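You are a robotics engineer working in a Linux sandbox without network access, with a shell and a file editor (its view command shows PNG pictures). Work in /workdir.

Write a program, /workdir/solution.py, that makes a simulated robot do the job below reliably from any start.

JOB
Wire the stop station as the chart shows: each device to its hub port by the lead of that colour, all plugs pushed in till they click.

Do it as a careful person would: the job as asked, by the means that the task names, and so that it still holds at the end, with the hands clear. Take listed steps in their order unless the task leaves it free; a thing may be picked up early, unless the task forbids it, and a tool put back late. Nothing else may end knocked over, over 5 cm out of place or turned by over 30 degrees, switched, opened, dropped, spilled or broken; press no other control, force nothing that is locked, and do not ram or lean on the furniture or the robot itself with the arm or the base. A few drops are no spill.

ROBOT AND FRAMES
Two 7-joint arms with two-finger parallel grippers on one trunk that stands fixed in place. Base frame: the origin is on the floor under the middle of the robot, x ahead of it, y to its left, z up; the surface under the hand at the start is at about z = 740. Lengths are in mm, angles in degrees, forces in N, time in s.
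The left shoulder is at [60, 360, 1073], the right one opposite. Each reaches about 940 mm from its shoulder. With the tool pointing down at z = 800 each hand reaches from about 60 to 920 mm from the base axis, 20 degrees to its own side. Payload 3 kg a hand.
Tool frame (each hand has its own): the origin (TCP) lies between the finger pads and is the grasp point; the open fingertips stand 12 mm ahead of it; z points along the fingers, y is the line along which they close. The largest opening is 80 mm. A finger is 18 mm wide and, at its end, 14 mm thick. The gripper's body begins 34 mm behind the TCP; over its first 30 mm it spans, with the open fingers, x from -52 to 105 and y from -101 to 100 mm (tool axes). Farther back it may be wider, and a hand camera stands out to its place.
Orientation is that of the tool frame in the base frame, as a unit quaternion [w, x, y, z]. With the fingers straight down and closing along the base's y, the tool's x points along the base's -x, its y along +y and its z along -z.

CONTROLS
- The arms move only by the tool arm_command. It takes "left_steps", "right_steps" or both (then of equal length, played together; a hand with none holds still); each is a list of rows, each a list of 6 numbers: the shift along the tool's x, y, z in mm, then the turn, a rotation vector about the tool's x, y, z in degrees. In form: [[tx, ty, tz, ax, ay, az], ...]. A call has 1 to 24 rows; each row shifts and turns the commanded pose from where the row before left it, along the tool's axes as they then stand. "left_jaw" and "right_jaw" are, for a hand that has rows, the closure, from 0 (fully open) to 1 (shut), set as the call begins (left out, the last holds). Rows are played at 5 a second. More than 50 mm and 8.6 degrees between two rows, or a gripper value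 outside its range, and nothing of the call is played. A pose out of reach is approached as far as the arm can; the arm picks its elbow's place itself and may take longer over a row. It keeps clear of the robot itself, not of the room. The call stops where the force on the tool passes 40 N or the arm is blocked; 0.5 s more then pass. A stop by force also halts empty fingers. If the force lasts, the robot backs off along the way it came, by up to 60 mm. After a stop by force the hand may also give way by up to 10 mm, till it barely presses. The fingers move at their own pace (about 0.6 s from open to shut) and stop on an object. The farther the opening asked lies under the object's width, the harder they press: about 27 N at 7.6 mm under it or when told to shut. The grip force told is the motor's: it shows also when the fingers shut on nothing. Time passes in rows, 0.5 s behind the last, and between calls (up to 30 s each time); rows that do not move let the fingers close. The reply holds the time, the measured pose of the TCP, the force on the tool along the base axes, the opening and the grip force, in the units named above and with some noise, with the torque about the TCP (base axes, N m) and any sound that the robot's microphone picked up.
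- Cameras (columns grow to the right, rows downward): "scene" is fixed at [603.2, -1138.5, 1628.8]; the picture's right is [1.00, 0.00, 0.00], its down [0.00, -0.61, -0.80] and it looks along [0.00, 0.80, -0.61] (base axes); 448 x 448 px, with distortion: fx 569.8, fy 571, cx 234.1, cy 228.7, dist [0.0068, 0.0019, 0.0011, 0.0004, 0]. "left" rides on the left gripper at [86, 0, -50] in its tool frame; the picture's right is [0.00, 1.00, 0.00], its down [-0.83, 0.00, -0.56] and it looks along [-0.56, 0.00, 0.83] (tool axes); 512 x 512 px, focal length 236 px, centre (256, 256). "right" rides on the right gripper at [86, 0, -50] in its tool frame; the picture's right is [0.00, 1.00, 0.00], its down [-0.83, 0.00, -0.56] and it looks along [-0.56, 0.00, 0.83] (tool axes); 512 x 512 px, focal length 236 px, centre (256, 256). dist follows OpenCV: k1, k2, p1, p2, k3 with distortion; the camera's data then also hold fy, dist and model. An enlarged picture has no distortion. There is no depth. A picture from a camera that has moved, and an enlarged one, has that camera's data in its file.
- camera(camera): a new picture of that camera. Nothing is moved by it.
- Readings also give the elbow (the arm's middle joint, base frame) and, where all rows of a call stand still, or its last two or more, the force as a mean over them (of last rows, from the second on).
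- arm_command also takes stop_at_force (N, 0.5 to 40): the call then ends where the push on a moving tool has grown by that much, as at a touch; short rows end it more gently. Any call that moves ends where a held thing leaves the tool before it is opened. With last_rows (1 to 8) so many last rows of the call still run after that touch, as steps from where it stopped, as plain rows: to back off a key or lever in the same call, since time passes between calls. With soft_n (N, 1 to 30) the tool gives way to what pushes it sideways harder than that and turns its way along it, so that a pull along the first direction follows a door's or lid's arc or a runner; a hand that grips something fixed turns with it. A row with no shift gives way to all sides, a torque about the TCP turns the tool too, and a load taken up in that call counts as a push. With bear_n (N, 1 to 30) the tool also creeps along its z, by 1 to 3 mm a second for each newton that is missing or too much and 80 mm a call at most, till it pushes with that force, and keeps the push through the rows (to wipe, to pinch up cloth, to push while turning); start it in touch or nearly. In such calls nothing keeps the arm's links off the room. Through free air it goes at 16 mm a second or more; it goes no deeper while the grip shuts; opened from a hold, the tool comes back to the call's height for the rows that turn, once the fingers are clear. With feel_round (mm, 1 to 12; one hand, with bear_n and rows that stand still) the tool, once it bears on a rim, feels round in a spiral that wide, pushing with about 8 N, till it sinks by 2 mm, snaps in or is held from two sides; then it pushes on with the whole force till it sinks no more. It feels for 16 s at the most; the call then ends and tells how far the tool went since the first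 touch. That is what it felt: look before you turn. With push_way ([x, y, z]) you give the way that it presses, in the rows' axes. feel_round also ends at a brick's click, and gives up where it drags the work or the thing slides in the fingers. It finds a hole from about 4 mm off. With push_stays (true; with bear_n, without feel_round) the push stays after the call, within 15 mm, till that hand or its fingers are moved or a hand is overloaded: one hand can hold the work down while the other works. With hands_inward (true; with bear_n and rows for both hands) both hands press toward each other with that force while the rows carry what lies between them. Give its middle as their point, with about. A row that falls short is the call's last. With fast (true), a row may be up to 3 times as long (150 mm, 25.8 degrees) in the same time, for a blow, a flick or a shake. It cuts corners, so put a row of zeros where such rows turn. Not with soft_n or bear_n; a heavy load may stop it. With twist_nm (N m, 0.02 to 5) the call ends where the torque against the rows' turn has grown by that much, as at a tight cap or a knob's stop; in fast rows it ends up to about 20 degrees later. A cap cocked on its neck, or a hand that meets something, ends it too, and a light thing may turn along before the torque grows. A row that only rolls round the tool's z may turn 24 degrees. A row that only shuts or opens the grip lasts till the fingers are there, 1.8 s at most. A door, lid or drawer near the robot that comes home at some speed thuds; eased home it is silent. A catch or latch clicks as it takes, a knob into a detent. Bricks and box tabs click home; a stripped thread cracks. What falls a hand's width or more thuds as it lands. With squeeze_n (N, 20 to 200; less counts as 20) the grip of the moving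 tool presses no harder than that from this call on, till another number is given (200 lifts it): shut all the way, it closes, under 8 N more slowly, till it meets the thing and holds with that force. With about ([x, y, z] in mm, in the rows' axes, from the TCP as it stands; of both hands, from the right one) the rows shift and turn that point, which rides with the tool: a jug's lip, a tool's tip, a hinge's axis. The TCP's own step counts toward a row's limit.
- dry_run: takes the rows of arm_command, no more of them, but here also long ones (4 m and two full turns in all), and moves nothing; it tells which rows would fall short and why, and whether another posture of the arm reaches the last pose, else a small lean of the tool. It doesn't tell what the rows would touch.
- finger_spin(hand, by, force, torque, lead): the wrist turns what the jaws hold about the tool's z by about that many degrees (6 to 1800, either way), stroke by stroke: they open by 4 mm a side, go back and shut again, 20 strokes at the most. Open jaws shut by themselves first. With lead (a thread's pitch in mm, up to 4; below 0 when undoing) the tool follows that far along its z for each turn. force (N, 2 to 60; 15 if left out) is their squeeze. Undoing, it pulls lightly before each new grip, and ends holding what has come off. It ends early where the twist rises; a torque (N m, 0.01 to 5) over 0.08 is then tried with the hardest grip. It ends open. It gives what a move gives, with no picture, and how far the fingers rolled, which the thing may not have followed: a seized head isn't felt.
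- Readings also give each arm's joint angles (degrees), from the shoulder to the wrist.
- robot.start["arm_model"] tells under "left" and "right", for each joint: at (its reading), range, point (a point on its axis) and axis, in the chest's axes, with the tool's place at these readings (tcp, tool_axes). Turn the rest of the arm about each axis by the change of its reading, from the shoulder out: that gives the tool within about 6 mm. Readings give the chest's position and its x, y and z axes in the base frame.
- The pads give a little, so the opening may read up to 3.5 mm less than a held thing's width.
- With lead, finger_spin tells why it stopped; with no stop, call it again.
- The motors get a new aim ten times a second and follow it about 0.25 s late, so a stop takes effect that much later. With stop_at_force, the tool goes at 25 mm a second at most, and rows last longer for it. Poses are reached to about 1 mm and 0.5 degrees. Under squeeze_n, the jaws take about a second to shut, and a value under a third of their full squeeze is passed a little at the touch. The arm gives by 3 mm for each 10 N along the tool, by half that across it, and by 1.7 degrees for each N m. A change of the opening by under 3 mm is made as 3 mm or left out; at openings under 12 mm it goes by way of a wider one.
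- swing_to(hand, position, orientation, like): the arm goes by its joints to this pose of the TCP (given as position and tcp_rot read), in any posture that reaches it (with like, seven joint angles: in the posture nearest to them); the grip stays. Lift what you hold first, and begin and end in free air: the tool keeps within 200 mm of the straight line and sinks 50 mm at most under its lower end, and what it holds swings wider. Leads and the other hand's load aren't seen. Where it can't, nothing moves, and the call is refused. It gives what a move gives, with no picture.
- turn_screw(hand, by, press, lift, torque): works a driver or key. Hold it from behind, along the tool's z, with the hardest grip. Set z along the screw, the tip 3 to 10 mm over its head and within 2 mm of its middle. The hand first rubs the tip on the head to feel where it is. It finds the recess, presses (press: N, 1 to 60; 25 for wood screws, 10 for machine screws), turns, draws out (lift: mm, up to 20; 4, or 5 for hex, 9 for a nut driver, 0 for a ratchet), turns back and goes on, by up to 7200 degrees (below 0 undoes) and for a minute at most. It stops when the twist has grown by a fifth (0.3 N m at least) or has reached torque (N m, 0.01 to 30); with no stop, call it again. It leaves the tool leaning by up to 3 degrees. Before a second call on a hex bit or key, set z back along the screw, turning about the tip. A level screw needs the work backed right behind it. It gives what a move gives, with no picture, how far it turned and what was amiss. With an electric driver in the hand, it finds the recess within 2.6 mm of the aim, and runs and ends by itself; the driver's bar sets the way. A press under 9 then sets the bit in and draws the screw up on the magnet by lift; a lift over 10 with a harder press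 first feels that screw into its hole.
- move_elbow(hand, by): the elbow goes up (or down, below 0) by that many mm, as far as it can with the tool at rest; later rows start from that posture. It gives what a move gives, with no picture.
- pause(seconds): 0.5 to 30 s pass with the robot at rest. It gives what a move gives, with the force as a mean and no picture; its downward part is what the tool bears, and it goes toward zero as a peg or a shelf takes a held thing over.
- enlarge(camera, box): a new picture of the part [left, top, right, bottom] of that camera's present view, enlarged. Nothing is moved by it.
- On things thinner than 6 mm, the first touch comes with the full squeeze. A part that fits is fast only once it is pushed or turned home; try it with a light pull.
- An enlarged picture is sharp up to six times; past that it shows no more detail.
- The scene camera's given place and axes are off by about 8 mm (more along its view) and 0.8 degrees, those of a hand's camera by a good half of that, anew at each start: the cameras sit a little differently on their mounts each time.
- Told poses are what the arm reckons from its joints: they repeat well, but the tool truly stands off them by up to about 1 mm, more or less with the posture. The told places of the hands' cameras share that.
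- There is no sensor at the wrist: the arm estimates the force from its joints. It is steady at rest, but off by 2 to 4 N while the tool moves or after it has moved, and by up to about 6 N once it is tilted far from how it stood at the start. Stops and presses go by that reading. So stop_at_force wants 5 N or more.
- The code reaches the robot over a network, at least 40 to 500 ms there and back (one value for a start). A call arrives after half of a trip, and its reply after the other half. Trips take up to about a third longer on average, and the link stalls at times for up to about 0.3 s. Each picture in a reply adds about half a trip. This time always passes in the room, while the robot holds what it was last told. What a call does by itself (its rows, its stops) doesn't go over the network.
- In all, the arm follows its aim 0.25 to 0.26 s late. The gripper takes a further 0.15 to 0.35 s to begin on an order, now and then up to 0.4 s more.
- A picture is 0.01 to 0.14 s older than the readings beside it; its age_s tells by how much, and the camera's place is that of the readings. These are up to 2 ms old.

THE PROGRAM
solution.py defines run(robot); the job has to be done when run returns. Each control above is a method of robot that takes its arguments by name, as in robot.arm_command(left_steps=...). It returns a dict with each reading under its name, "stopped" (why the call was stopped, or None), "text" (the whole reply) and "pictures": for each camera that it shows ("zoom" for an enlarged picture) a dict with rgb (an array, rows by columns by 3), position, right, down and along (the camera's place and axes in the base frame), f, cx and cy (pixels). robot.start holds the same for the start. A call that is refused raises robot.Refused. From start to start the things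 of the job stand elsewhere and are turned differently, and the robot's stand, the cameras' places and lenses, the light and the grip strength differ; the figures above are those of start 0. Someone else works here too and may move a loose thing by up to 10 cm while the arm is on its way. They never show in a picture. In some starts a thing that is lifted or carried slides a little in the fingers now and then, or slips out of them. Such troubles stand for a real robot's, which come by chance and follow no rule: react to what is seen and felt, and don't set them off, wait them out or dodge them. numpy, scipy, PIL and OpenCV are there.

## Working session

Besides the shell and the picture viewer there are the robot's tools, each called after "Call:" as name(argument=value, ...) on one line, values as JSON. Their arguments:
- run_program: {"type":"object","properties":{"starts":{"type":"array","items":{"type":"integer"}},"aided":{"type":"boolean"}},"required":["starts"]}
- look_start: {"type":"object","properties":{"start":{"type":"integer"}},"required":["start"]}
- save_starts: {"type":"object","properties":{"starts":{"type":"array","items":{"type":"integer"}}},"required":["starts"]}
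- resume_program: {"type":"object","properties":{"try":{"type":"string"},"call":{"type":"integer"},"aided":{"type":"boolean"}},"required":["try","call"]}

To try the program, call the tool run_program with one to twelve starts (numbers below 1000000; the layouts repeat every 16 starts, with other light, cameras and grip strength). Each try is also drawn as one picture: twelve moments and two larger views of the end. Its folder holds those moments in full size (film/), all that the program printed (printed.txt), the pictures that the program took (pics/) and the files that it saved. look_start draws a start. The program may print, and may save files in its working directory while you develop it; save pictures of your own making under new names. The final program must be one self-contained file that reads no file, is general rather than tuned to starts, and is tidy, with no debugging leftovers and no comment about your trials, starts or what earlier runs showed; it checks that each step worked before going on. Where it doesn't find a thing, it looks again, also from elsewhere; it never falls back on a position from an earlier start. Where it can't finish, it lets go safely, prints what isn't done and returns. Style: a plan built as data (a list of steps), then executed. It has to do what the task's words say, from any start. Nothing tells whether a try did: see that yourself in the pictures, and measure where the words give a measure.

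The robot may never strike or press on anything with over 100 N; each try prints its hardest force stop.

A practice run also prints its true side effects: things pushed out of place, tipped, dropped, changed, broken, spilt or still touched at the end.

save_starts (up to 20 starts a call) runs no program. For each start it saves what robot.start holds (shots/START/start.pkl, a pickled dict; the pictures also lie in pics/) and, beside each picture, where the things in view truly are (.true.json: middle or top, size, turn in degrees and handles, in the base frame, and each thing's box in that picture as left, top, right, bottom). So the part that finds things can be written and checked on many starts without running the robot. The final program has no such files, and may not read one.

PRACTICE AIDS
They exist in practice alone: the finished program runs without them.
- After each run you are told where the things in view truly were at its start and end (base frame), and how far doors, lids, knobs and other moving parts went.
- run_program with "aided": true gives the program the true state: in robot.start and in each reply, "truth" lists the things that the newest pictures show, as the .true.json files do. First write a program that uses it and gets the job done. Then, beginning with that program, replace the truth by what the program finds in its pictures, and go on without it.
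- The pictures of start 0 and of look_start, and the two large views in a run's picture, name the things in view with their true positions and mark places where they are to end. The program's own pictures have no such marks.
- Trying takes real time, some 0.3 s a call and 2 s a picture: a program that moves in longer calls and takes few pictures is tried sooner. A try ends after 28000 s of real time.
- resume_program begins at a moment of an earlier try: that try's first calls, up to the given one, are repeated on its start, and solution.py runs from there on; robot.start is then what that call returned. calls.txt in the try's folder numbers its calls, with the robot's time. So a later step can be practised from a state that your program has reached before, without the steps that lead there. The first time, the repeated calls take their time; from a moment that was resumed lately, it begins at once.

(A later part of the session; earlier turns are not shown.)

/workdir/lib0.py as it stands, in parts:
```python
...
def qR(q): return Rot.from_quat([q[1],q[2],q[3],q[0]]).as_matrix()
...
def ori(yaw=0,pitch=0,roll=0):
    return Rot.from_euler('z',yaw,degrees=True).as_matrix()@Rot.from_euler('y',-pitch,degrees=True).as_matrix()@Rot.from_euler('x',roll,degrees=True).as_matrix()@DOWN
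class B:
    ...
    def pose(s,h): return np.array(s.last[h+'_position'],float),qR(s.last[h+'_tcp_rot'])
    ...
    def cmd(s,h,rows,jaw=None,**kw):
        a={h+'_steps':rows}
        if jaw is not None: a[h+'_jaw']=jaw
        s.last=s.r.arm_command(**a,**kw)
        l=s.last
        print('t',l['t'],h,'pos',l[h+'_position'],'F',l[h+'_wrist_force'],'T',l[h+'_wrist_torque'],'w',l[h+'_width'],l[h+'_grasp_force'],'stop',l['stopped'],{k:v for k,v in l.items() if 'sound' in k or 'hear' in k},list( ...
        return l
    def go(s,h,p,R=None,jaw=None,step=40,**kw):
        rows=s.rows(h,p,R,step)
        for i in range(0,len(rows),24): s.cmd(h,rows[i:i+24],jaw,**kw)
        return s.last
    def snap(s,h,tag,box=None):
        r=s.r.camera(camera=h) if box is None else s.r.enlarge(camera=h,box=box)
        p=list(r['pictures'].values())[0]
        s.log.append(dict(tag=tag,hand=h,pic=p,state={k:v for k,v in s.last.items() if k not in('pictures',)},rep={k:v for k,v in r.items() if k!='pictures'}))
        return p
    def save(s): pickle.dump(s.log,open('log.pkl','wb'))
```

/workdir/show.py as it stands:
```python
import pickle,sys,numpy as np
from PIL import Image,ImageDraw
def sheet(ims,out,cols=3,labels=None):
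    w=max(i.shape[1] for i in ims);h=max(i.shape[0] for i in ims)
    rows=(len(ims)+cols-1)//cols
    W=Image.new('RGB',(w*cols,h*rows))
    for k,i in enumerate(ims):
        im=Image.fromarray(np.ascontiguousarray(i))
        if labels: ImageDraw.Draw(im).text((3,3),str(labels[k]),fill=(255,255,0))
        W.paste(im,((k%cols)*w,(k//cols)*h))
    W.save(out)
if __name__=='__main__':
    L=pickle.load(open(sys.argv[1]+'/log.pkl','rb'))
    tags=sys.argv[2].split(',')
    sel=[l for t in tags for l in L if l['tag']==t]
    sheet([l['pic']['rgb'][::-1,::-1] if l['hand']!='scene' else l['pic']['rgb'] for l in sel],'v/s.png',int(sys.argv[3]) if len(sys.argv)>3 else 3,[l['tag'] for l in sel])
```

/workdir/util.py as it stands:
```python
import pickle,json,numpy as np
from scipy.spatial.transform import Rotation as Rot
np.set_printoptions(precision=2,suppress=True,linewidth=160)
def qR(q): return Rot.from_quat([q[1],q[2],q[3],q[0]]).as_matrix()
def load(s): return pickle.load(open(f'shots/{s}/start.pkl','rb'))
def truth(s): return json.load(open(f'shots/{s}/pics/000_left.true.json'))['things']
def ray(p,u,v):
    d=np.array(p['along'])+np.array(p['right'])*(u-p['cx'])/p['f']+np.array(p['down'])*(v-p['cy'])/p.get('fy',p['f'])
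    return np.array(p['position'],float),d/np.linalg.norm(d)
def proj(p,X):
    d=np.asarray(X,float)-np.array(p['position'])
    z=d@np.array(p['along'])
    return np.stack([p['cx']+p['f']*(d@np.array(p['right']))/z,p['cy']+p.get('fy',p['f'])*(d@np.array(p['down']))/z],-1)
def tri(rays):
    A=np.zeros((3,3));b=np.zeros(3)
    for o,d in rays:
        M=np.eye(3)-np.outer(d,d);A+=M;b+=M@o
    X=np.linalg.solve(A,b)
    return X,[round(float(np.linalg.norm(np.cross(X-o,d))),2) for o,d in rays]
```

View /workdir/v/s.png

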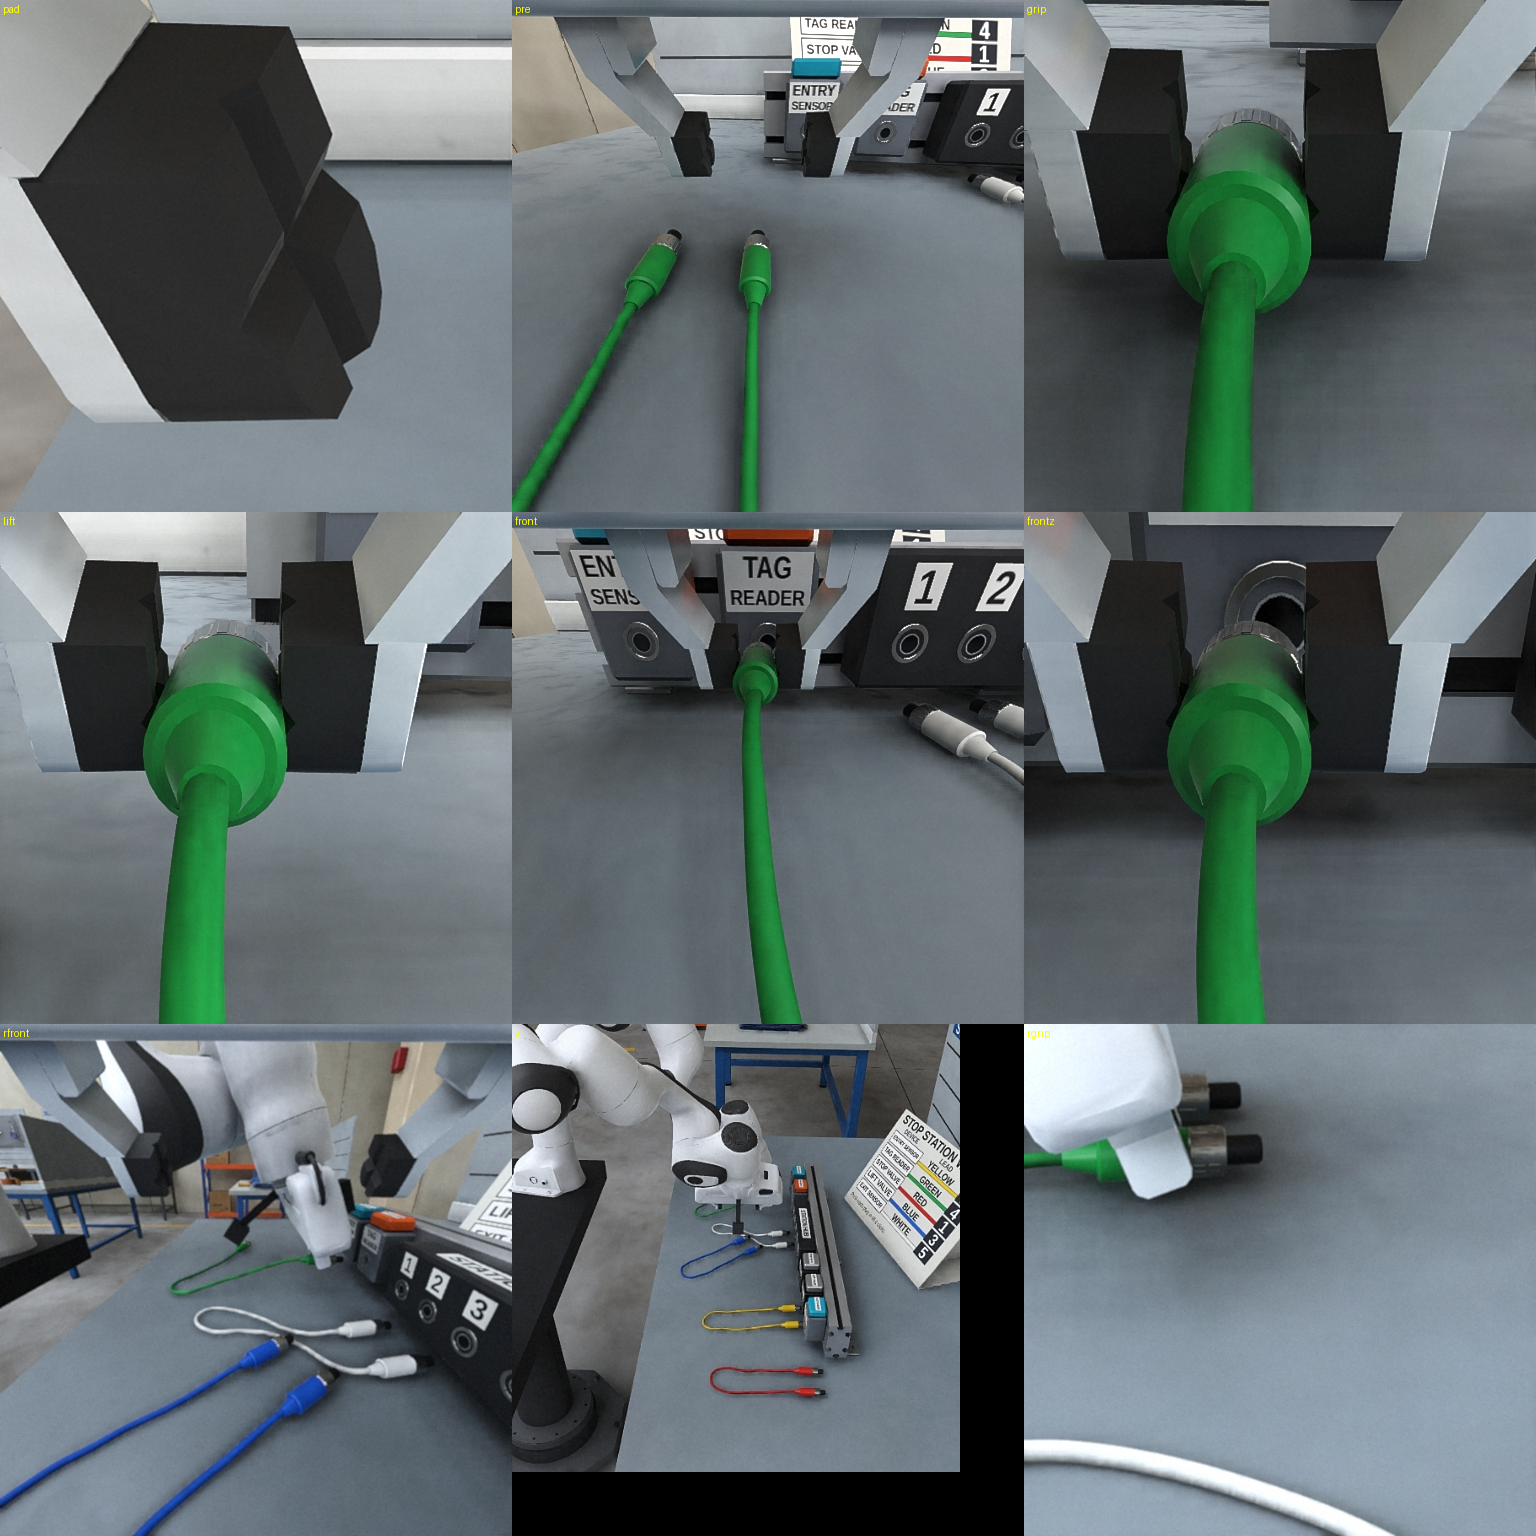

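```bash
cd /workdir; python3 -c "
from util import *
for l in pickle.load(open('runs/002_start0/log.pkl','rb'))+pickle.load(open('runs/004_start0/log.pkl','rb')):
    h=l['hand']
    if h=='scene':continue
    d=l['state'];p=l['pic'];R=qR(d[h+'_tcp_rot'])
    print(l['tag'],h,R.T@(p['position']-d[h+'_position']),np.round(R.T@p['along']*1000),p['age_s'],p['f'],p['cx'],p['cy'])
"; cat lib0.py > solution.py; cat >> solution.py <<'E'
def tr(l):
    for t in l.get('truth',[]):
        if 'green plug' in t['name']: print('   ',{k:v for k,v in t.items() if k not in('size','box')})
def run(robot):
    b=B(robot); h='left'
    b.last=robot.pause(seconds=0.5)
    R=ori(0,20)
    b.go(h,[700,200.5,792],R); b.go(h,[700,200.5,792],R)
    b.snap(h,'a',[176,256,336,416]); tr(b.log[-1]['rep'])
    for i in range(14):
        p,_=b.pose(h)
        l=b.cmd(h,[list(R.T@[2.5,0,0])+[0,0,0]]+[[0]*6]*2)
        print([x for x in l['text'].split('\n') if not x.startswith(('left','right','chest','t:'))])
        if i%3==0: b.snap(h,f'i{i}',[176,256,336,416]); tr(b.log[-1]['rep'])
        if l['stopped'] or l['left_wrist_force'][0]<-28: break
    b.snap(h,'e',[176,256,336,416]); tr(b.log[-1]['rep'])
    b.snap('right','r',[150,240,235,325])
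    b.save()
E
```

```text
a left [ 86.29  -0.67 -49.71] [-563.   -0.  826.] 0.128 236.4 256.0 256.0
b left [ 86.5   -0.57 -49.23] [-564.    1.  826.] 0.129 236.4 256.0 256.0
bz left [ 86.73  -0.77 -49.2 ] [-565.    0.  825.] 0.11 472.9 256.0 256.0
c left [ 86.55  -0.85 -49.88] [-563.   -5.  826.] 0.136 236.4 256.0 256.0
cz left [ 86.46  -0.35 -49.84] [-563.   -5.  826.] 0.117 472.9 256.0 256.0
d left [ 86.69  -1.45 -49.66] [-563.   -1.  827.] 0.107 236.4 256.0 256.0
dz left [ 86.55  -1.15 -49.69] [-563.   -0.  827.] 0.112 472.9 256.0 256.0
e left [ 86.78  -1.19 -49.69] [-563.   -3.  827.] 0.114 236.4 256.0 256.0
ez left [ 86.64  -1.09 -49.73] [-563.   -3.  826.] 0.129 472.9 256.0 256.0
f left [ 86.38   0.22 -49.8 ] [-562.    1.  827.] 0.137 236.4 256.0 256.0
fz left [ 86.51  -0.58 -49.76] [-562.    2.  827.] 0.132 472.9 256.0 256.0
g left [ 86.51  -1.14 -49.73] [-562.    2.  827.] 0.127 236.4 256.0 256.0
gz left [ 86.56  -1.44 -49.93] [-562.    2.  827.] 0.119 945.7 256.0 256.0
pad left [ 86.4   -0.8  -49.33] [-563.   -1.  826.] 0.11 1424.1 -506.0 -385.5
pre left [ 86.69  -0.89 -49.87] [-562.    1.  827.] 0.122 236.4 256.0 256.0
prez left [ 86.61  -0.79 -50.05] [-562.    1.  827.] 0.107 945.7 256.0 0.0
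low left [ 86.56  -1.34 -49.64] [-563.    0.  827.] 0.136 945.7 256.0 0.0
grip left [ 86.3   -1.28 -49.86] [-563.    1.  827.] 0.105 756.6 256.0 0.0
rgrip right [ 85.37  -0.54 -50.13] [-561.   -0.  828.] 0.132 1424.1 259.0 259.0
lift left [ 86.52  -0.78 -49.59] [-563.    0.  826.] 0.132 756.6 256.0 0.0
front left [ 86.89  -1.53 -50.1 ] [-563.   -0.  826.] 0.115 236.4 256.0 256.0
frontz left [ 86.89  -1.33 -50.1 ] [-563.    0.  826.] 0.119 756.6 256.0 0.0
rfront right [ 85.38  -0.44 -49.91] [-561.   -1.  828.] 0.123 236.4 256.0 256.0
```

Call:
resume_program(try="004_start0", call=17, aided=true)

```text
start 0: the program ran to its end; ended at 38 s after 24 calls; force stops 0; side effects: ss green lead b is still touched; picture: runs/005_start0/film.png
truly, at the start (base frame, mm): yellow lead middle [609.0, -226.0, 743.0]; yellow plug middle [724.0, -191.0, 747.0], turned -86.0 degrees; yellow plug middle [728.0, -243.0, 747.0], turned -86.0 degrees; green lead middle [442.0, 309.0, 743.0]; green plug middle [555.0, 351.0, 747.0], turned -82.0 degrees; green plug middle [562.0, 299.0, 747.0], turned -82.0 degrees; red lead middle [630.0, -397.0, 743.0]; red plug middle [748.0, -374.0, 747.0], turned -91.0 degrees; red plug middle [747.0, -426.0, 747.0], turned -91.0 degrees; blue lead middle [528.0, -24.0, 743.0]; blue plug middle [607.0, 67.0, 747.0], turned -54.0 degrees; blue plug middle [638.0, 25.0, 747.0], turned -53.0 degrees; white lead middle [607.0, 101.0, 743.0]; white plug middle [708.0, 100.0, 747.0], turned -79.0 degrees; white plug middle [718.0, 49.0, 747.0], turned -79.0 degrees
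truly, at the end (base frame, mm): yellow lead middle [609.0, -226.0, 743.0]; yellow plug middle [724.0, -191.0, 747.0], turned -86.0 degrees; yellow plug middle [728.0, -243.0, 747.0], turned -86.0 degrees; green lead middle [635.0, 268.0, 753.0]; green plug middle [765.0, 336.0, 748.0], turned -70.0 degrees; green plug middle [727.0, 200.0, 785.0], turned -90.0 degrees; red lead middle [630.0, -397.0, 743.0]; red plug middle [748.0, -374.0, 747.0], turned -91.0 degrees; red plug middle [747.0, -426.0, 747.0], turned -91.0 degrees; blue lead middle [528.0, -24.0, 743.0]; blue plug middle [607.0, 67.0, 747.0], turned -54.0 degrees; blue plug middle [638.0, 25.0, 747.0], turned -53.0 degrees; white lead middle [607.0, 101.0, 743.0]; white plug middle [708.0, 100.0, 747.0], turned -79.0 degrees; white plug middle [718.0, 49.0, 747.0], turned -79.0 degrees; wiring chart middle [1062.0, 119.0, 873.0], turned -73.0 degrees
pos [699.7, 200.9, 791.9] F [-0.2, -0.7, -0.1] T [-0.05, -0.26, 0.22] w 14.1 26.9 stop None {} []
t 19.3 left pos [699.8, 199.9, 792.0] F [-0.2, -1.1, -1.1] T [-0.24, -0.36, 0.18] w 14.1 27.2 stop None {} []
    {'name': 'green plug', 'centre': [704.0, 200.0, 785.0], 'yaw': -90.0, 'tilt': 91, 'foot_top_z': [777.0, 793.0]}
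t 20.9 left pos [702.4, 199.9, 791.7] F [0.0, -1.0, -1.0] T [-0.16, -0.27, 0.17] w 14.1 27.1 stop None {} []
[]
    {'name': 'green plug', 'centre': [707.0, 200.0, 785.0], 'yaw': -90.0, 'tilt': 91, 'foot_top_z': [777.0, 793.0]}
t 22.4 left pos [704.6, 200.1, 791.7] F [-0.3, -1.5, -0.4] T [0.01, -0.32, 0.22] w 14.1 26.8 stop None {} []
[]
t 23.7 left pos [707.1, 200.1, 791.7] F [0.0, -1.3, 0.3] T [0.14, -0.22, 0.26] w 14.1 27.3 stop None {} []
[]
t 24.9 left pos [709.5, 199.8, 792.2] F [-0.7, -1.7, 0.2] T [-0.07, -0.22, 0.17] w 14.1 27.9 stop None {} []
[]
    {'name': 'green plug', 'centre': [714.0, 200.0, 785.0], 'yaw': -90.0, 'tilt': 91, 'foot_top_z': [777.0, 793.0]}
t 26.5 left pos [712.2, 200.0, 791.8] F [-1.9, -1.7, -0.7] T [0.09, -0.53, 0.19] w 14.1 26.4 stop None {} []
[]
t 27.8 left pos [713.4, 200.1, 791.7] F [-5.6, -1.5, 0.1] T [0.04, -0.57, 0.13] w 14.1 27.0 stop None {} []
[]
t 29.1 left pos [715.8, 200.3, 791.7] F [-6.4, -0.4, 0.9] T [-0.16, -0.56, 0.29] w 14.1 26.8 stop None {} []
[]
    {'name': 'green plug', 'centre': [720.0, 200.0, 785.0], 'yaw': -90.0, 'tilt': 91, 'foot_top_z': [777.0, 792.0]}
t 30.6 left pos [716.7, 200.2, 791.7] F [-10.4, 0.0, 2.5] T [-0.06, -0.46, 0.25] w 14.1 26.2 stop None {} []
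[]
t 31.9 left pos [717.6, 200.0, 792.0] F [-13.4, 0.6, 3.3] T [-0.01, -0.39, 0.23] w 14.1 27.3 stop None {} []
[]
t 33.2 left pos [721.9, 199.7, 791.9] F [-8.8, -0.8, 3.8] T [-0.22, -0.24, 0.15] w 14.1 27.3 stop None {'heard': 'snap'} []
['heard: snap']
    {'name': 'green plug', 'centre': [726.0, 200.0, 785.0], 'yaw': -90.0, 'tilt': 91, 'foot_top_z': [777.0, 793.0]}
t 34.7 left pos [722.2, 199.7, 791.9] F [-15.1, 0.0, 7.1] T [-0.2, -0.12, 0.11] w 14.1 27.6 stop None {} []
[]
t 36.0 left pos [722.3, 199.7, 791.9] F [-21.9, 0.7, 8.7] T [-0.19, -0.09, 0.14] w 14.1 27.2 stop None {} []
[]
t 37.3 left pos [722.8, 199.9, 791.8] F [-29.5, 1.6, 10.2] T [-0.19, 0.03, 0.06] w 14.1 26.9 stop None {} []
[]
    {'name': 'green plug', 'centre': [727.0, 200.0, 785.0], 'yaw': -90.0, 'tilt': 91, 'foot_top_z': [777.0, 792.0]}
    {'name': 'green plug', 'centre': [727.0, 200.0, 785.0], 'yaw': -90.0, 'tilt': 91, 'foot_top_z': [777.0, 792.0]}
```

```bash
cd /workdir; python3 show.py runs/005_start0 a,i6,e,r 4; ls runs/005_start0/film; python3 -c "
import pickle
for l in pickle.load(open('runs/005_start0/log.pkl','rb')):
    print(l['tag'],l['state']['t'],[(t['centre'],t.get('corners')) for t in l['rep']['truth'] if 'green' in t['name']])
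"
```

```text
00_0s.png
01_6s.png
02_6s.png
03_11s.png
04_16s.png
05_16s.png
06_22s.png
07_22s.png
08_28s.png
09_33s.png
10_33s.png
11_38s.png
a 19.3 [([568.0, 235.0, 753.0], [[677.0, 200.0, 784.0], [600.0, 351.0, 748.0], [499.0, 221.0, 742.0], [520.0, 185.0, 746.0]]), ([704.0, 200.0, 785.0], None)]
i0 20.9 [([574.0, 240.0, 753.0], [[679.0, 200.0, 784.0], [615.0, 352.0, 748.0], [505.0, 231.0, 742.0], [522.0, 193.0, 746.0]]), ([707.0, 200.0, 785.0], None)]
i3 24.9 [([591.0, 250.0, 753.0], [[687.0, 200.0, 784.0], [654.0, 352.0, 748.0], [522.0, 255.0, 742.0], [534.0, 212.0, 746.0]]), ([714.0, 200.0, 785.0], None)]
i6 29.1 [([608.0, 259.0, 753.0], [[693.0, 200.0, 784.0], [688.0, 347.0, 748.0], [537.0, 271.0, 742.0], [544.0, 230.0, 746.0]]), ([720.0, 200.0, 785.0], None)]
i9 33.2 [([623.0, 264.0, 753.0], [[717.0, 338.0, 748.0], [556.0, 286.0, 742.0], [556.0, 245.0, 745.0], [699.0, 200.0, 784.0]]), ([726.0, 200.0, 785.0], None)]
i12 37.3 [([635.0, 268.0, 753.0], [[699.0, 200.0, 784.0], [739.0, 326.0, 747.0], [567.0, 296.0, 742.0], [567.0, 255.0, 746.0]]), ([727.0, 200.0, 785.0], None)]
e 37.3 [([635.0, 268.0, 753.0], [[699.0, 200.0, 784.0], [739.0, 326.0, 747.0], [567.0, 296.0, 742.0], [567.0, 255.0, 746.0]]), ([727.0, 200.0, 785.0], None)]
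r 37.3 [([635.0, 268.0, 753.0], [[699.0, 200.0, 784.0], [739.0, 326.0, 747.0], [567.0, 296.0, 742.0], [567.0, 255.0, 746.0]]), ([765.0, 336.0, 748.0], None), ([727.0, 200.0, 785.0], None)]
```

View /workdir/v/s.png

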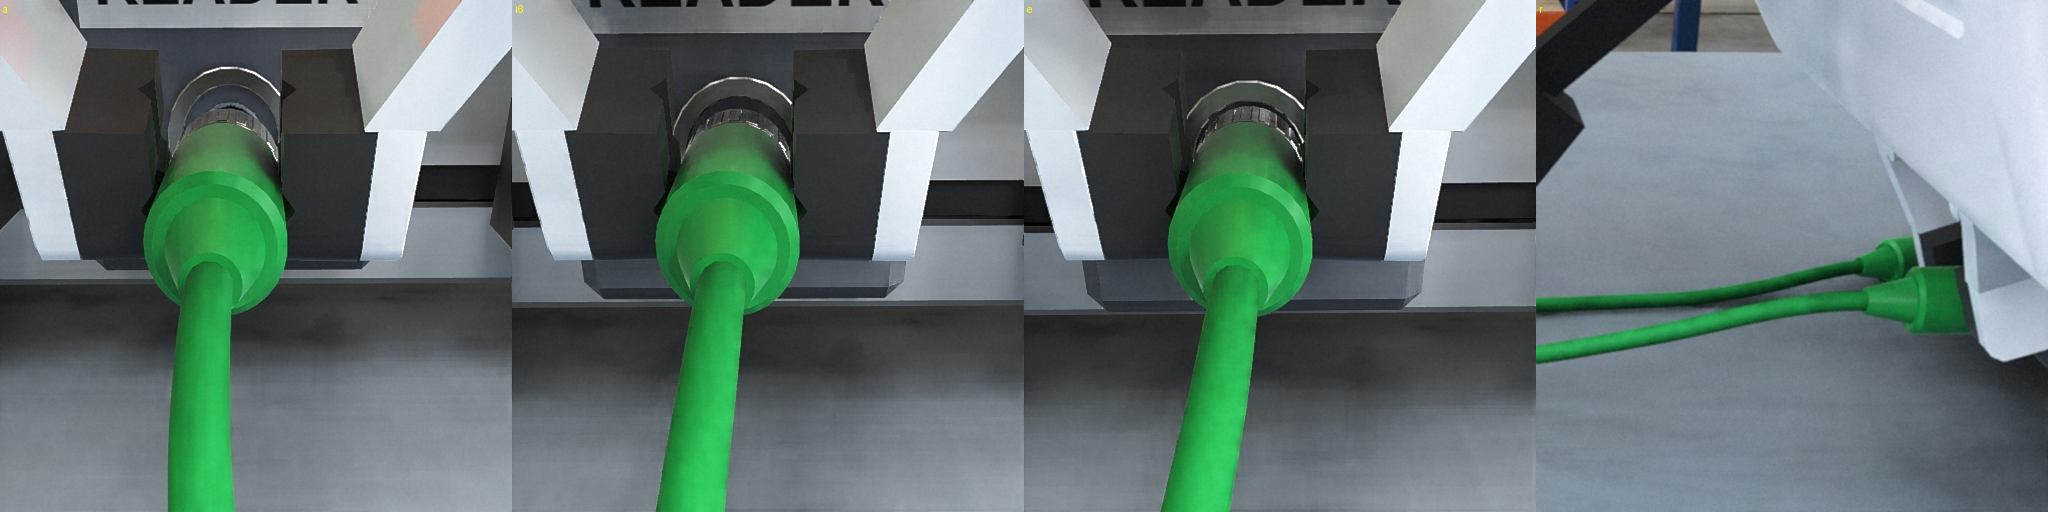

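View /workdir/runs/005_start0/film.png

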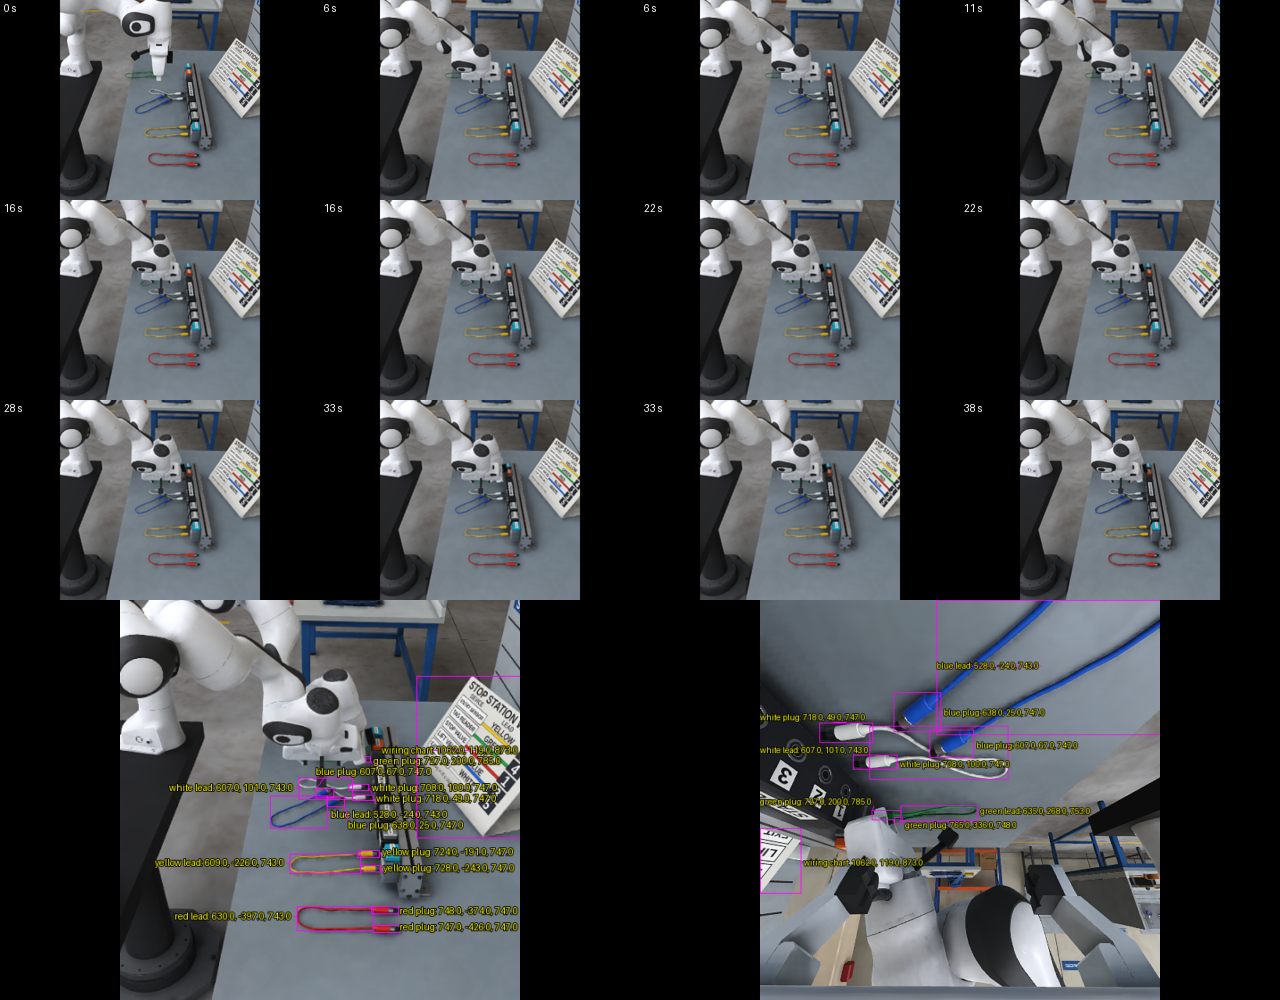

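```bash
cd /workdir; grep -n "^\['stopped" runs/002_start0/printed.txt; cat lib0.py > solution.py; cat >> solution.py <<'E'
def tr(l,c='green'):
    for t in l.get('truth',[]):
        if c in t['name']: print('   ',t['name'],t['centre'],t.get('yaw'),t.get('tilt'),t.get('corners',''))
def run(robot):
    b=B(robot); h='left'
    b.last=robot.pause(seconds=0.5)
    R=ori(0,20)
    b.go(h,[718,200,792],R)
    b.cmd(h,[[0]*6]*3,jaw=0.66)
    b.go(h,[700,200,860],R)
    b.go(h,[680,280,950],ori(0,0))
    for i in range(6):
        b.snap(h,f'w{i}'); print(b.last['t']); tr(b.log[-1]['rep'])
        b.last=robot.pause(seconds=8)
    b.save()
E
```

```text
22:['stopped', 'text', 't', 'left_position', 'left_tcp_rot', 'left_wrist_force', 'left_wrist_torque', 'left_width', 'left_grasp_force', 'left_joint angles', 'left_elbow', 'right_position', 'right_tcp_rot', 'right_wrist_force', 'right_wrist_torque', 'right_width', 'right_grasp_force', 'right_joint angles', 'right_elbow', "left joints allow a turn about the tool's z of", 'chest position', 'chest axes', 'truth', 'pictures']
```

Call:
resume_program(try="005_start0", call=39, aided=true)

```text
start 0: the program ran to its end; ended at 98 s after 17 calls; force stops 0; side effects: none; picture: runs/006_start0/film.png
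truly, at the start (base frame, mm): yellow lead middle [609.0, -226.0, 743.0]; yellow plug middle [724.0, -191.0, 747.0], turned -86.0 degrees; yellow plug middle [728.0, -243.0, 747.0], turned -86.0 degrees; green lead middle [442.0, 309.0, 743.0]; green plug middle [555.0, 351.0, 747.0], turned -82.0 degrees; green plug middle [562.0, 299.0, 747.0], turned -82.0 degrees; red lead middle [630.0, -397.0, 743.0]; red plug middle [748.0, -374.0, 747.0], turned -91.0 degrees; red plug middle [747.0, -426.0, 747.0], turned -91.0 degrees; blue lead middle [528.0, -24.0, 743.0]; blue plug middle [607.0, 67.0, 747.0], turned -54.0 degrees; blue plug middle [638.0, 25.0, 747.0], turned -53.0 degrees; white lead middle [607.0, 101.0, 743.0]; white plug middle [708.0, 100.0, 747.0], turned -79.0 degrees; white plug middle [718.0, 49.0, 747.0], turned -79.0 degrees
truly, at the end (base frame, mm): yellow lead middle [609.0, -226.0, 743.0]; yellow plug middle [724.0, -191.0, 747.0], turned -86.0 degrees; yellow plug middle [728.0, -243.0, 747.0], turned -86.0 degrees; green lead middle [634.0, 268.0, 753.0]; green plug middle [765.0, 336.0, 748.0], turned -70.0 degrees; green plug middle [726.0, 200.0, 784.0], turned -90.0 degrees; red lead middle [630.0, -397.0, 743.0]; red plug middle [748.0, -374.0, 747.0], turned -91.0 degrees; red plug middle [747.0, -426.0, 747.0], turned -91.0 degrees; blue lead middle [528.0, -24.0, 743.0]; blue plug middle [607.0, 67.0, 747.0], turned -54.0 degrees; blue plug middle [638.0, 25.0, 747.0], turned -53.0 degrees; white lead middle [607.0, 101.0, 743.0]; white plug middle [708.0, 100.0, 747.0], turned -79.0 degrees; white plug middle [718.0, 49.0, 747.0], turned -79.0 degrees; wiring chart middle [1062.0, 119.0, 873.0], turned -73.0 degrees
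t 39.6 left pos [722.4, 199.9, 791.5] F [-13.9, -0.2, 4.9] T [-0.02, 0.11, 0.12] w 14.1 26.9 stop None {} []
t 41.5 left pos [722.3, 199.9, 791.5] F [0.8, -1.6, 1.1] T [-0.05, -0.02, 0.09] w 27.0 0.0 stop None {} []
t 42.6 left pos [703.9, 200.1, 858.6] F [2.9, -0.2, 0.3] T [-0.18, 0.26, 0.04] w 27.0 0.0 stop None {} []
t 44.0 left pos [680.5, 280.7, 950.3] F [0.5, -1.5, 0.4] T [0.06, -0.07, 0.07] w 27.0 0.0 stop None {} []
44.0
    green lead [634.0, 268.0, 753.0] None None [[699.0, 200.0, 784.0], [739.0, 326.0, 747.0], [567.0, 296.0, 742.0], [567.0, 255.0, 745.0]]
    green plug [765.0, 336.0, 748.0] -70.0 90 
    green plug [726.0, 200.0, 784.0] -90.0 91 
53.1
    green lead [634.0, 268.0, 753.0] None None [[699.0, 200.0, 784.0], [739.0, 326.0, 747.0], [567.0, 296.0, 742.0], [567.0, 255.0, 745.0]]
    green plug [765.0, 336.0, 748.0] -70.0 90 
    green plug [726.0, 200.0, 784.0] -90.0 91 
62.1
    green lead [634.0, 268.0, 753.0] None None [[699.0, 200.0, 784.0], [739.0, 326.0, 747.0], [567.0, 296.0, 742.0], [567.0, 255.0, 745.0]]
    green plug [765.0, 336.0, 748.0] -70.0 90 
    green plug [726.0, 200.0, 784.0] -90.0 91 
71.0
    green lead [634.0, 268.0, 753.0] None None [[699.0, 200.0, 784.0], [739.0, 326.0, 747.0], [567.0, 296.0, 742.0], [567.0, 255.0, 745.0]]
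    green plug [765.0, 336.0, 748.0] -70.0 90 
    green plug [726.0, 200.0, 784.0] -90.0 91 
80.0
    green lead [634.0, 268.0, 753.0] None None [[699.0, 200.0, 784.0], [739.0, 326.0, 747.0], [567.0, 296.0, 742.0], [567.0, 255.0, 745.0]]
    green plug [765.0, 336.0, 748.0] -70.0 90 
    green plug [726.0, 200.0, 784.0] -90.0 91 
88.9
    green lead [634.0, 268.0, 753.0] None None [[699.0, 200.0, 784.0], [739.0, 326.0, 747.0], [567.0, 296.0, 742.0], [567.0, 255.0, 745.0]]
    green plug [765.0, 336.0, 748.0] -70.0 90 
    green plug [726.0, 200.0, 784.0] -90.0 91
```

```bash
cd /workdir; python3 show.py runs/006_start0 w0 1; cat lib0.py > solution.py; cat >> solution.py <<'E'
def tr(l,c='green'):
    print('  t',l.get('t'),' ; '.join(f"{t['centre']} {t.get('yaw')} {t.get('tilt')} {t.get('corners','')}" for t in l.get('truth',[]) if c in t['name']))
def run(robot):
    b=B(robot); h='left'
    b.last=robot.pause(seconds=0.5)
    R=ori(8,20)
    b.snap('scene','s0'); b.snap(h,'l0')
    for i in range(3): b.last=robot.pause(seconds=2); tr(b.last)
    b.go(h,[557,298,900],R); b.snap('scene','s1'); b.snap('right','r1')
    for i in range(4): b.last=robot.pause(seconds=2); tr(b.last)
    b.go(h,[557,298,1000],R); b.snap('scene','s2'); b.snap('right','r2')
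    for i in range(4): b.last=robot.pause(seconds=2); tr(b.last)
    b.go(h,[557,298,1150],R); b.snap('scene','s3'); b.snap('right','r3')
    for i in range(4): b.last=robot.pause(seconds=2); tr(b.last)
    b.snap('scene','s4'); b.snap('right','r4')
    b.go(h,[557,298,800],R); b.snap('scene','s5'); b.snap('right','r5')
    for i in range(8): b.last=robot.pause(seconds=2); tr(b.last)
    b.snap('right','r6')
    b.save()
E
```

```text
(no output)
```

View /workdir/v/s.png

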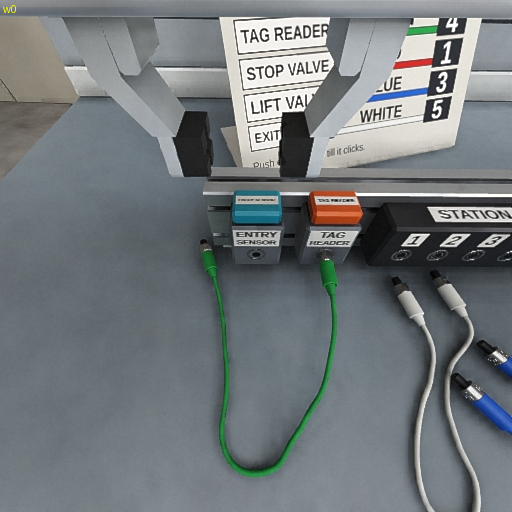

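Call:
resume_program(try="004_start0", call=14, aided=true)

```text
start 0: the program ran to its end; ended at 87 s after 41 calls; force stops 0; side effects: ss green lead b is still touched; picture: runs/007_start0/film.png
truly, at the start (base frame, mm): yellow lead middle [609.0, -226.0, 743.0]; yellow plug middle [724.0, -191.0, 747.0], turned -86.0 degrees; yellow plug middle [728.0, -243.0, 747.0], turned -86.0 degrees; green lead middle [442.0, 309.0, 743.0]; green plug middle [555.0, 351.0, 747.0], turned -82.0 degrees; green plug middle [562.0, 299.0, 747.0], turned -82.0 degrees; red lead middle [630.0, -397.0, 743.0]; red plug middle [748.0, -374.0, 747.0], turned -91.0 degrees; red plug middle [747.0, -426.0, 747.0], turned -91.0 degrees; blue lead middle [528.0, -24.0, 743.0]; blue plug middle [607.0, 67.0, 747.0], turned -54.0 degrees; blue plug middle [638.0, 25.0, 747.0], turned -53.0 degrees; white lead middle [607.0, 101.0, 743.0]; white plug middle [708.0, 100.0, 747.0], turned -79.0 degrees; white plug middle [718.0, 49.0, 747.0], turned -79.0 degrees
truly, at the end (base frame, mm): yellow lead middle [609.0, -226.0, 743.0]; yellow plug middle [724.0, -191.0, 747.0], turned -86.0 degrees; yellow plug middle [728.0, -243.0, 747.0], turned -86.0 degrees; green lead middle [452.0, 348.0, 753.0]; green plug middle [551.0, 458.0, 748.0], turned -53.0 degrees; green plug middle [562.0, 299.0, 793.0], turned -82.0 degrees; red lead middle [630.0, -397.0, 743.0]; red plug middle [748.0, -374.0, 747.0], turned -91.0 degrees; red plug middle [747.0, -426.0, 747.0], turned -91.0 degrees; blue lead middle [528.0, -24.0, 743.0]; blue plug middle [607.0, 67.0, 747.0], turned -54.0 degrees; blue plug middle [638.0, 25.0, 747.0], turned -53.0 degrees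; white lead middle [607.0, 101.0, 743.0]; white plug middle [708.0, 100.0, 747.0], turned -79.0 degrees; white plug middle [718.0, 49.0, 747.0], turned -79.0 degrees
None [[534.0, 295.0, 1142.0], [524.0, 299.0, 803.0], [491.0, 280.0, 1053.0], [496.0, 257.0, 977.0]] ; [529.0, 300.0, 776.0] 85.0 11  ; [561.0, 299.0, 1142.0] -82.0 91 
  t 56.5 [504.0, 281.0, 981.0] None None [[534.0, 295.0, 1142.0], [522.0, 298.0, 803.0], [492.0, 280.0, 1053.0], [496.0, 256.0, 977.0]] ; [527.0, 299.0, 776.0] 86.0 11  ; [561.0, 299.0, 1142.0] -82.0 91 
  t 59.1 [491.0, 281.0, 982.0] None None [[534.0, 295.0, 1142.0], [534.0, 295.0, 1142.0], [485.0, 277.0, 927.0], [484.0, 256.0, 978.0]] ; [490.0, 297.0, 775.0] 88.0 5  ; [561.0, 299.0, 1142.0] -82.0 91 
  t 61.8 [477.0, 279.0, 984.0] None None [[534.0, 295.0, 1142.0], [534.0, 295.0, 1142.0], [455.0, 293.0, 805.0], [471.0, 255.0, 981.0]] ; [454.0, 294.0, 778.0] 90.0 3  ; [561.0, 299.0, 1142.0] -82.0 91 
t 64.8 left pos [557.2, 298.7, 800.3] F [2.3, -1.6, 0.4] T [-0.12, 0.16, 0.1] w 14.1 27.2 stop None {} []
  t 68.0 [452.0, 348.0, 753.0] None None [[534.0, 295.0, 792.0], [530.0, 441.0, 747.0], [387.0, 361.0, 741.0], [391.0, 314.0, 740.0]] ; [551.0, 458.0, 748.0] -53.0 90  ; [562.0, 299.0, 793.0] -82.0 91 
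  t 70.7 [452.0, 348.0, 753.0] None None [[534.0, 295.0, 792.0], [530.0, 441.0, 747.0], [387.0, 361.0, 741.0], [391.0, 314.0, 740.0]] ; [551.0, 458.0, 748.0] -53.0 90  ; [562.0, 299.0, 793.0] -82.0 91 
  t 73.4 [452.0, 348.0, 753.0] None None [[534.0, 295.0, 792.0], [530.0, 441.0, 747.0], [387.0, 361.0, 741.0], [391.0, 314.0, 740.0]] ; [551.0, 458.0, 748.0] -53.0 90  ; [562.0, 299.0, 793.0] -82.0 91 
  t 76.1 [452.0, 348.0, 753.0] None None [[534.0, 295.0, 792.0], [530.0, 441.0, 747.0], [387.0, 361.0, 741.0], [391.0, 314.0, 740.0]] ; [551.0, 458.0, 748.0] -53.0 90  ; [562.0, 299.0, 793.0] -82.0 91 
  t 78.8 [452.0, 348.0, 753.0] None None [[534.0, 295.0, 792.0], [530.0, 441.0, 747.0], [387.0, 361.0, 741.0], [391.0, 314.0, 740.0]] ; [551.0, 458.0, 748.0] -53.0 90  ; [562.0, 299.0, 793.0] -82.0 91 
  t 81.4 [452.0, 348.0, 753.0] None None [[534.0, 295.0, 792.0], [530.0, 441.0, 747.0], [387.0, 361.0, 741.0], [391.0, 314.0, 740.0]] ; [551.0, 458.0, 748.0] -53.0 90  ; [562.0, 299.0, 793.0] -82.0 91 
  t 84.1 [452.0, 348.0, 753.0] None None [[534.0, 295.0, 792.0], [530.0, 441.0, 747.0], [387.0, 361.0, 741.0], [391.0, 314.0, 740.0]] ; [551.0, 458.0, 748.0] -53.0 90  ; [562.0, 299.0, 793.0] -82.0 91 
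  t 86.8 [452.0, 348.0, 753.0] None None [[534.0, 295.0, 792.0], [530.0, 441.0, 747.0], [387.0, 361.0, 741.0], [391.0, 314.0, 740.0]] ; [551.0, 458.0, 748.0] -53.0 90  ; [562.0, 299.0, 793.0] -82.0 91
```

```bash
cd /workdir; python3 show.py runs/007_start0 r1,r2,r3,r5 4; cut -c1-260 runs/007_start0/printed.txt | head -22
```

```text
  t 18.7 [443.0, 308.0, 752.0] None None [[535.0, 295.0, 785.0], [528.0, 347.0, 747.0], [368.0, 315.0, 739.0], [375.0, 279.0, 741.0]] ; [555.0, 351.0, 747.0] -82.0 90  ; [562.0, 299.0, 785.0] -82.0 91 
  t 21.3 [443.0, 308.0, 752.0] None None [[535.0, 295.0, 785.0], [528.0, 347.0, 747.0], [368.0, 315.0, 739.0], [375.0, 279.0, 741.0]] ; [555.0, 351.0, 747.0] -82.0 90  ; [562.0, 299.0, 785.0] -82.0 91 
  t 24.0 [443.0, 308.0, 752.0] None None [[535.0, 295.0, 785.0], [528.0, 347.0, 747.0], [368.0, 315.0, 739.0], [375.0, 279.0, 741.0]] ; [555.0, 351.0, 747.0] -82.0 90  ; [562.0, 299.0, 785.0] -82.0 91 
t 25.3 left pos [556.6, 298.2, 899.7] F [0.9, 0.0, 1.5] T [-0.06, -0.15, -0.06] w 14.1 27.2 stop None {} []
  t 28.5 [432.0, 266.0, 759.0] None None [[534.0, 295.0, 892.0], [534.0, 295.0, 892.0], [394.0, 270.0, 594.0], [400.0, 243.0, 751.0]] ; [393.0, 270.0, 562.0] 49.0 0  ; [561.0, 299.0, 892.0] -82.0 91 
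  t 31.2 [433.0, 266.0, 759.0] None None [[534.0, 295.0, 892.0], [534.0, 295.0, 892.0], [396.0, 270.0, 594.0], [400.0, 243.0, 751.0]] ; [397.0, 270.0, 562.0] 50.0 1  ; [561.0, 299.0, 892.0] -82.0 91 
  t 33.9 [433.0, 266.0, 759.0] None None [[534.0, 295.0, 892.0], [534.0, 295.0, 892.0], [396.0, 270.0, 594.0], [400.0, 243.0, 751.0]] ; [397.0, 270.0, 562.0] 50.0 1  ; [561.0, 299.0, 892.0] -82.0 91 
  t 36.6 [433.0, 266.0, 759.0] None None [[534.0, 295.0, 892.0], [534.0, 295.0, 892.0], [396.0, 270.0, 594.0], [400.0, 243.0, 751.0]] ; [397.0, 270.0, 562.0] 50.0 1  ; [561.0, 299.0, 892.0] -82.0 91 
t 37.8 left pos [557.5, 298.1, 1000.4] F [0.9, -0.7, -0.5] T [-0.07, -0.07, 0.09] w 14.1 27.7 stop None {} []
  t 41.0 [440.0, 283.0, 850.0] None None [[534.0, 295.0, 993.0], [388.0, 303.0, 679.0], [423.0, 262.0, 832.0], [534.0, 295.0, 993.0]] ; [387.0, 304.0, 652.0] 81.0 3  ; [562.0, 299.0, 993.0] -82.0 91 
  t 43.7 [440.0, 283.0, 850.0] None None [[534.0, 295.0, 993.0], [388.0, 303.0, 679.0], [423.0, 262.0, 832.0], [534.0, 295.0, 993.0]] ; [387.0, 304.0, 652.0] 81.0 3  ; [562.0, 299.0, 993.0] -82.0 91 
  t 46.4 [440.0, 283.0, 850.0] None None [[534.0, 295.0, 993.0], [388.0, 303.0, 679.0], [423.0, 262.0, 832.0], [534.0, 295.0, 993.0]] ; [387.0, 304.0, 652.0] 81.0 3  ; [562.0, 299.0, 993.0] -82.0 91 
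  t 49.1 [440.0, 283.0, 850.0] None None [[534.0, 295.0, 993.0], [388.0, 303.0, 679.0], [423.0, 262.0, 832.0], [534.0, 295.0, 993.0]] ; [387.0, 304.0, 652.0] 81.0 3  ; [562.0, 299.0, 993.0] -82.0 91 
t 50.6 left pos [556.8, 298.4, 1150.0] F [0.9, 0.1, -1.3] T [-0.19, -0.13, 0.18] w 14.1 26.8 stop None {} []
  t 53.8 [505.0, 282.0, 982.0] None None [[534.0, 295.0, 1142.0], [524.0, 299.0, 803.0], [491.0, 280.0, 1053.0], [496.0, 257.0, 977.0]] ; [529.0, 300.0, 776.0] 85.0 11  ; [561.0, 299.0, 1142.0] -82.0 91 
  t 56.5 [504.0, 281.0, 981.0] None None [[534.0, 295.0, 1142.0], [522.0, 298.0, 803.0], [492.0, 280.0, 1053.0], [496.0, 256.0, 977.0]] ; [527.0, 299.0, 776.0] 86.0 11  ; [561.0, 299.0, 1142.0] -82.0 91 
  t 59.1 [491.0, 281.0, 982.0] None None [[534.0, 295.0, 1142.0], [534.0, 295.0, 1142.0], [485.0, 277.0, 927.0], [484.0, 256.0, 978.0]] ; [490.0, 297.0, 775.0] 88.0 5  ; [561.0, 299.0, 1142.0] -82.0 91 
  t 61.8 [477.0, 279.0, 984.0] None None [[534.0, 295.0, 1142.0], [534.0, 295.0, 1142.0], [455.0, 293.0, 805.0], [471.0, 255.0, 981.0]] ; [454.0, 294.0, 778.0] 90.0 3  ; [561.0, 299.0, 1142.0] -82.0 91 
t 64.8 left pos [557.2, 298.7, 800.3] F [2.3, -1.6, 0.4] T [-0.12, 0.16, 0.1] w 14.1 27.2 stop None {} []
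  t 68.0 [452.0, 348.0, 753.0] None None [[534.0, 295.0, 792.0], [530.0, 441.0, 747.0], [387.0, 361.0, 741.0], [391.0, 314.0, 740.0]] ; [551.0, 458.0, 748.0] -53.0 90  ; [562.0, 299.0, 793.0] -82.0 91 
  t 70.7 [452.0, 348.0, 753.0] None None [[534.0, 295.0, 792.0], [530.0, 441.0, 747.0], [387.0, 361.0, 741.0], [391.0, 314.0, 740.0]] ; [551.0, 458.0, 748.0] -53.0 90  ; [562.0, 299.0, 793.0] -82.0 91 
  t 73.4 [452.0, 348.0, 753.0] None None [[534.0, 295.0, 792.0], [530.0, 441.0, 747.0], [387.0, 361.0, 741.0], [391.0, 314.0, 740.0]] ; [551.0, 458.0, 748.0] -53.0 90  ; [562.0, 299.0, 793.0] -82.0 91 
```

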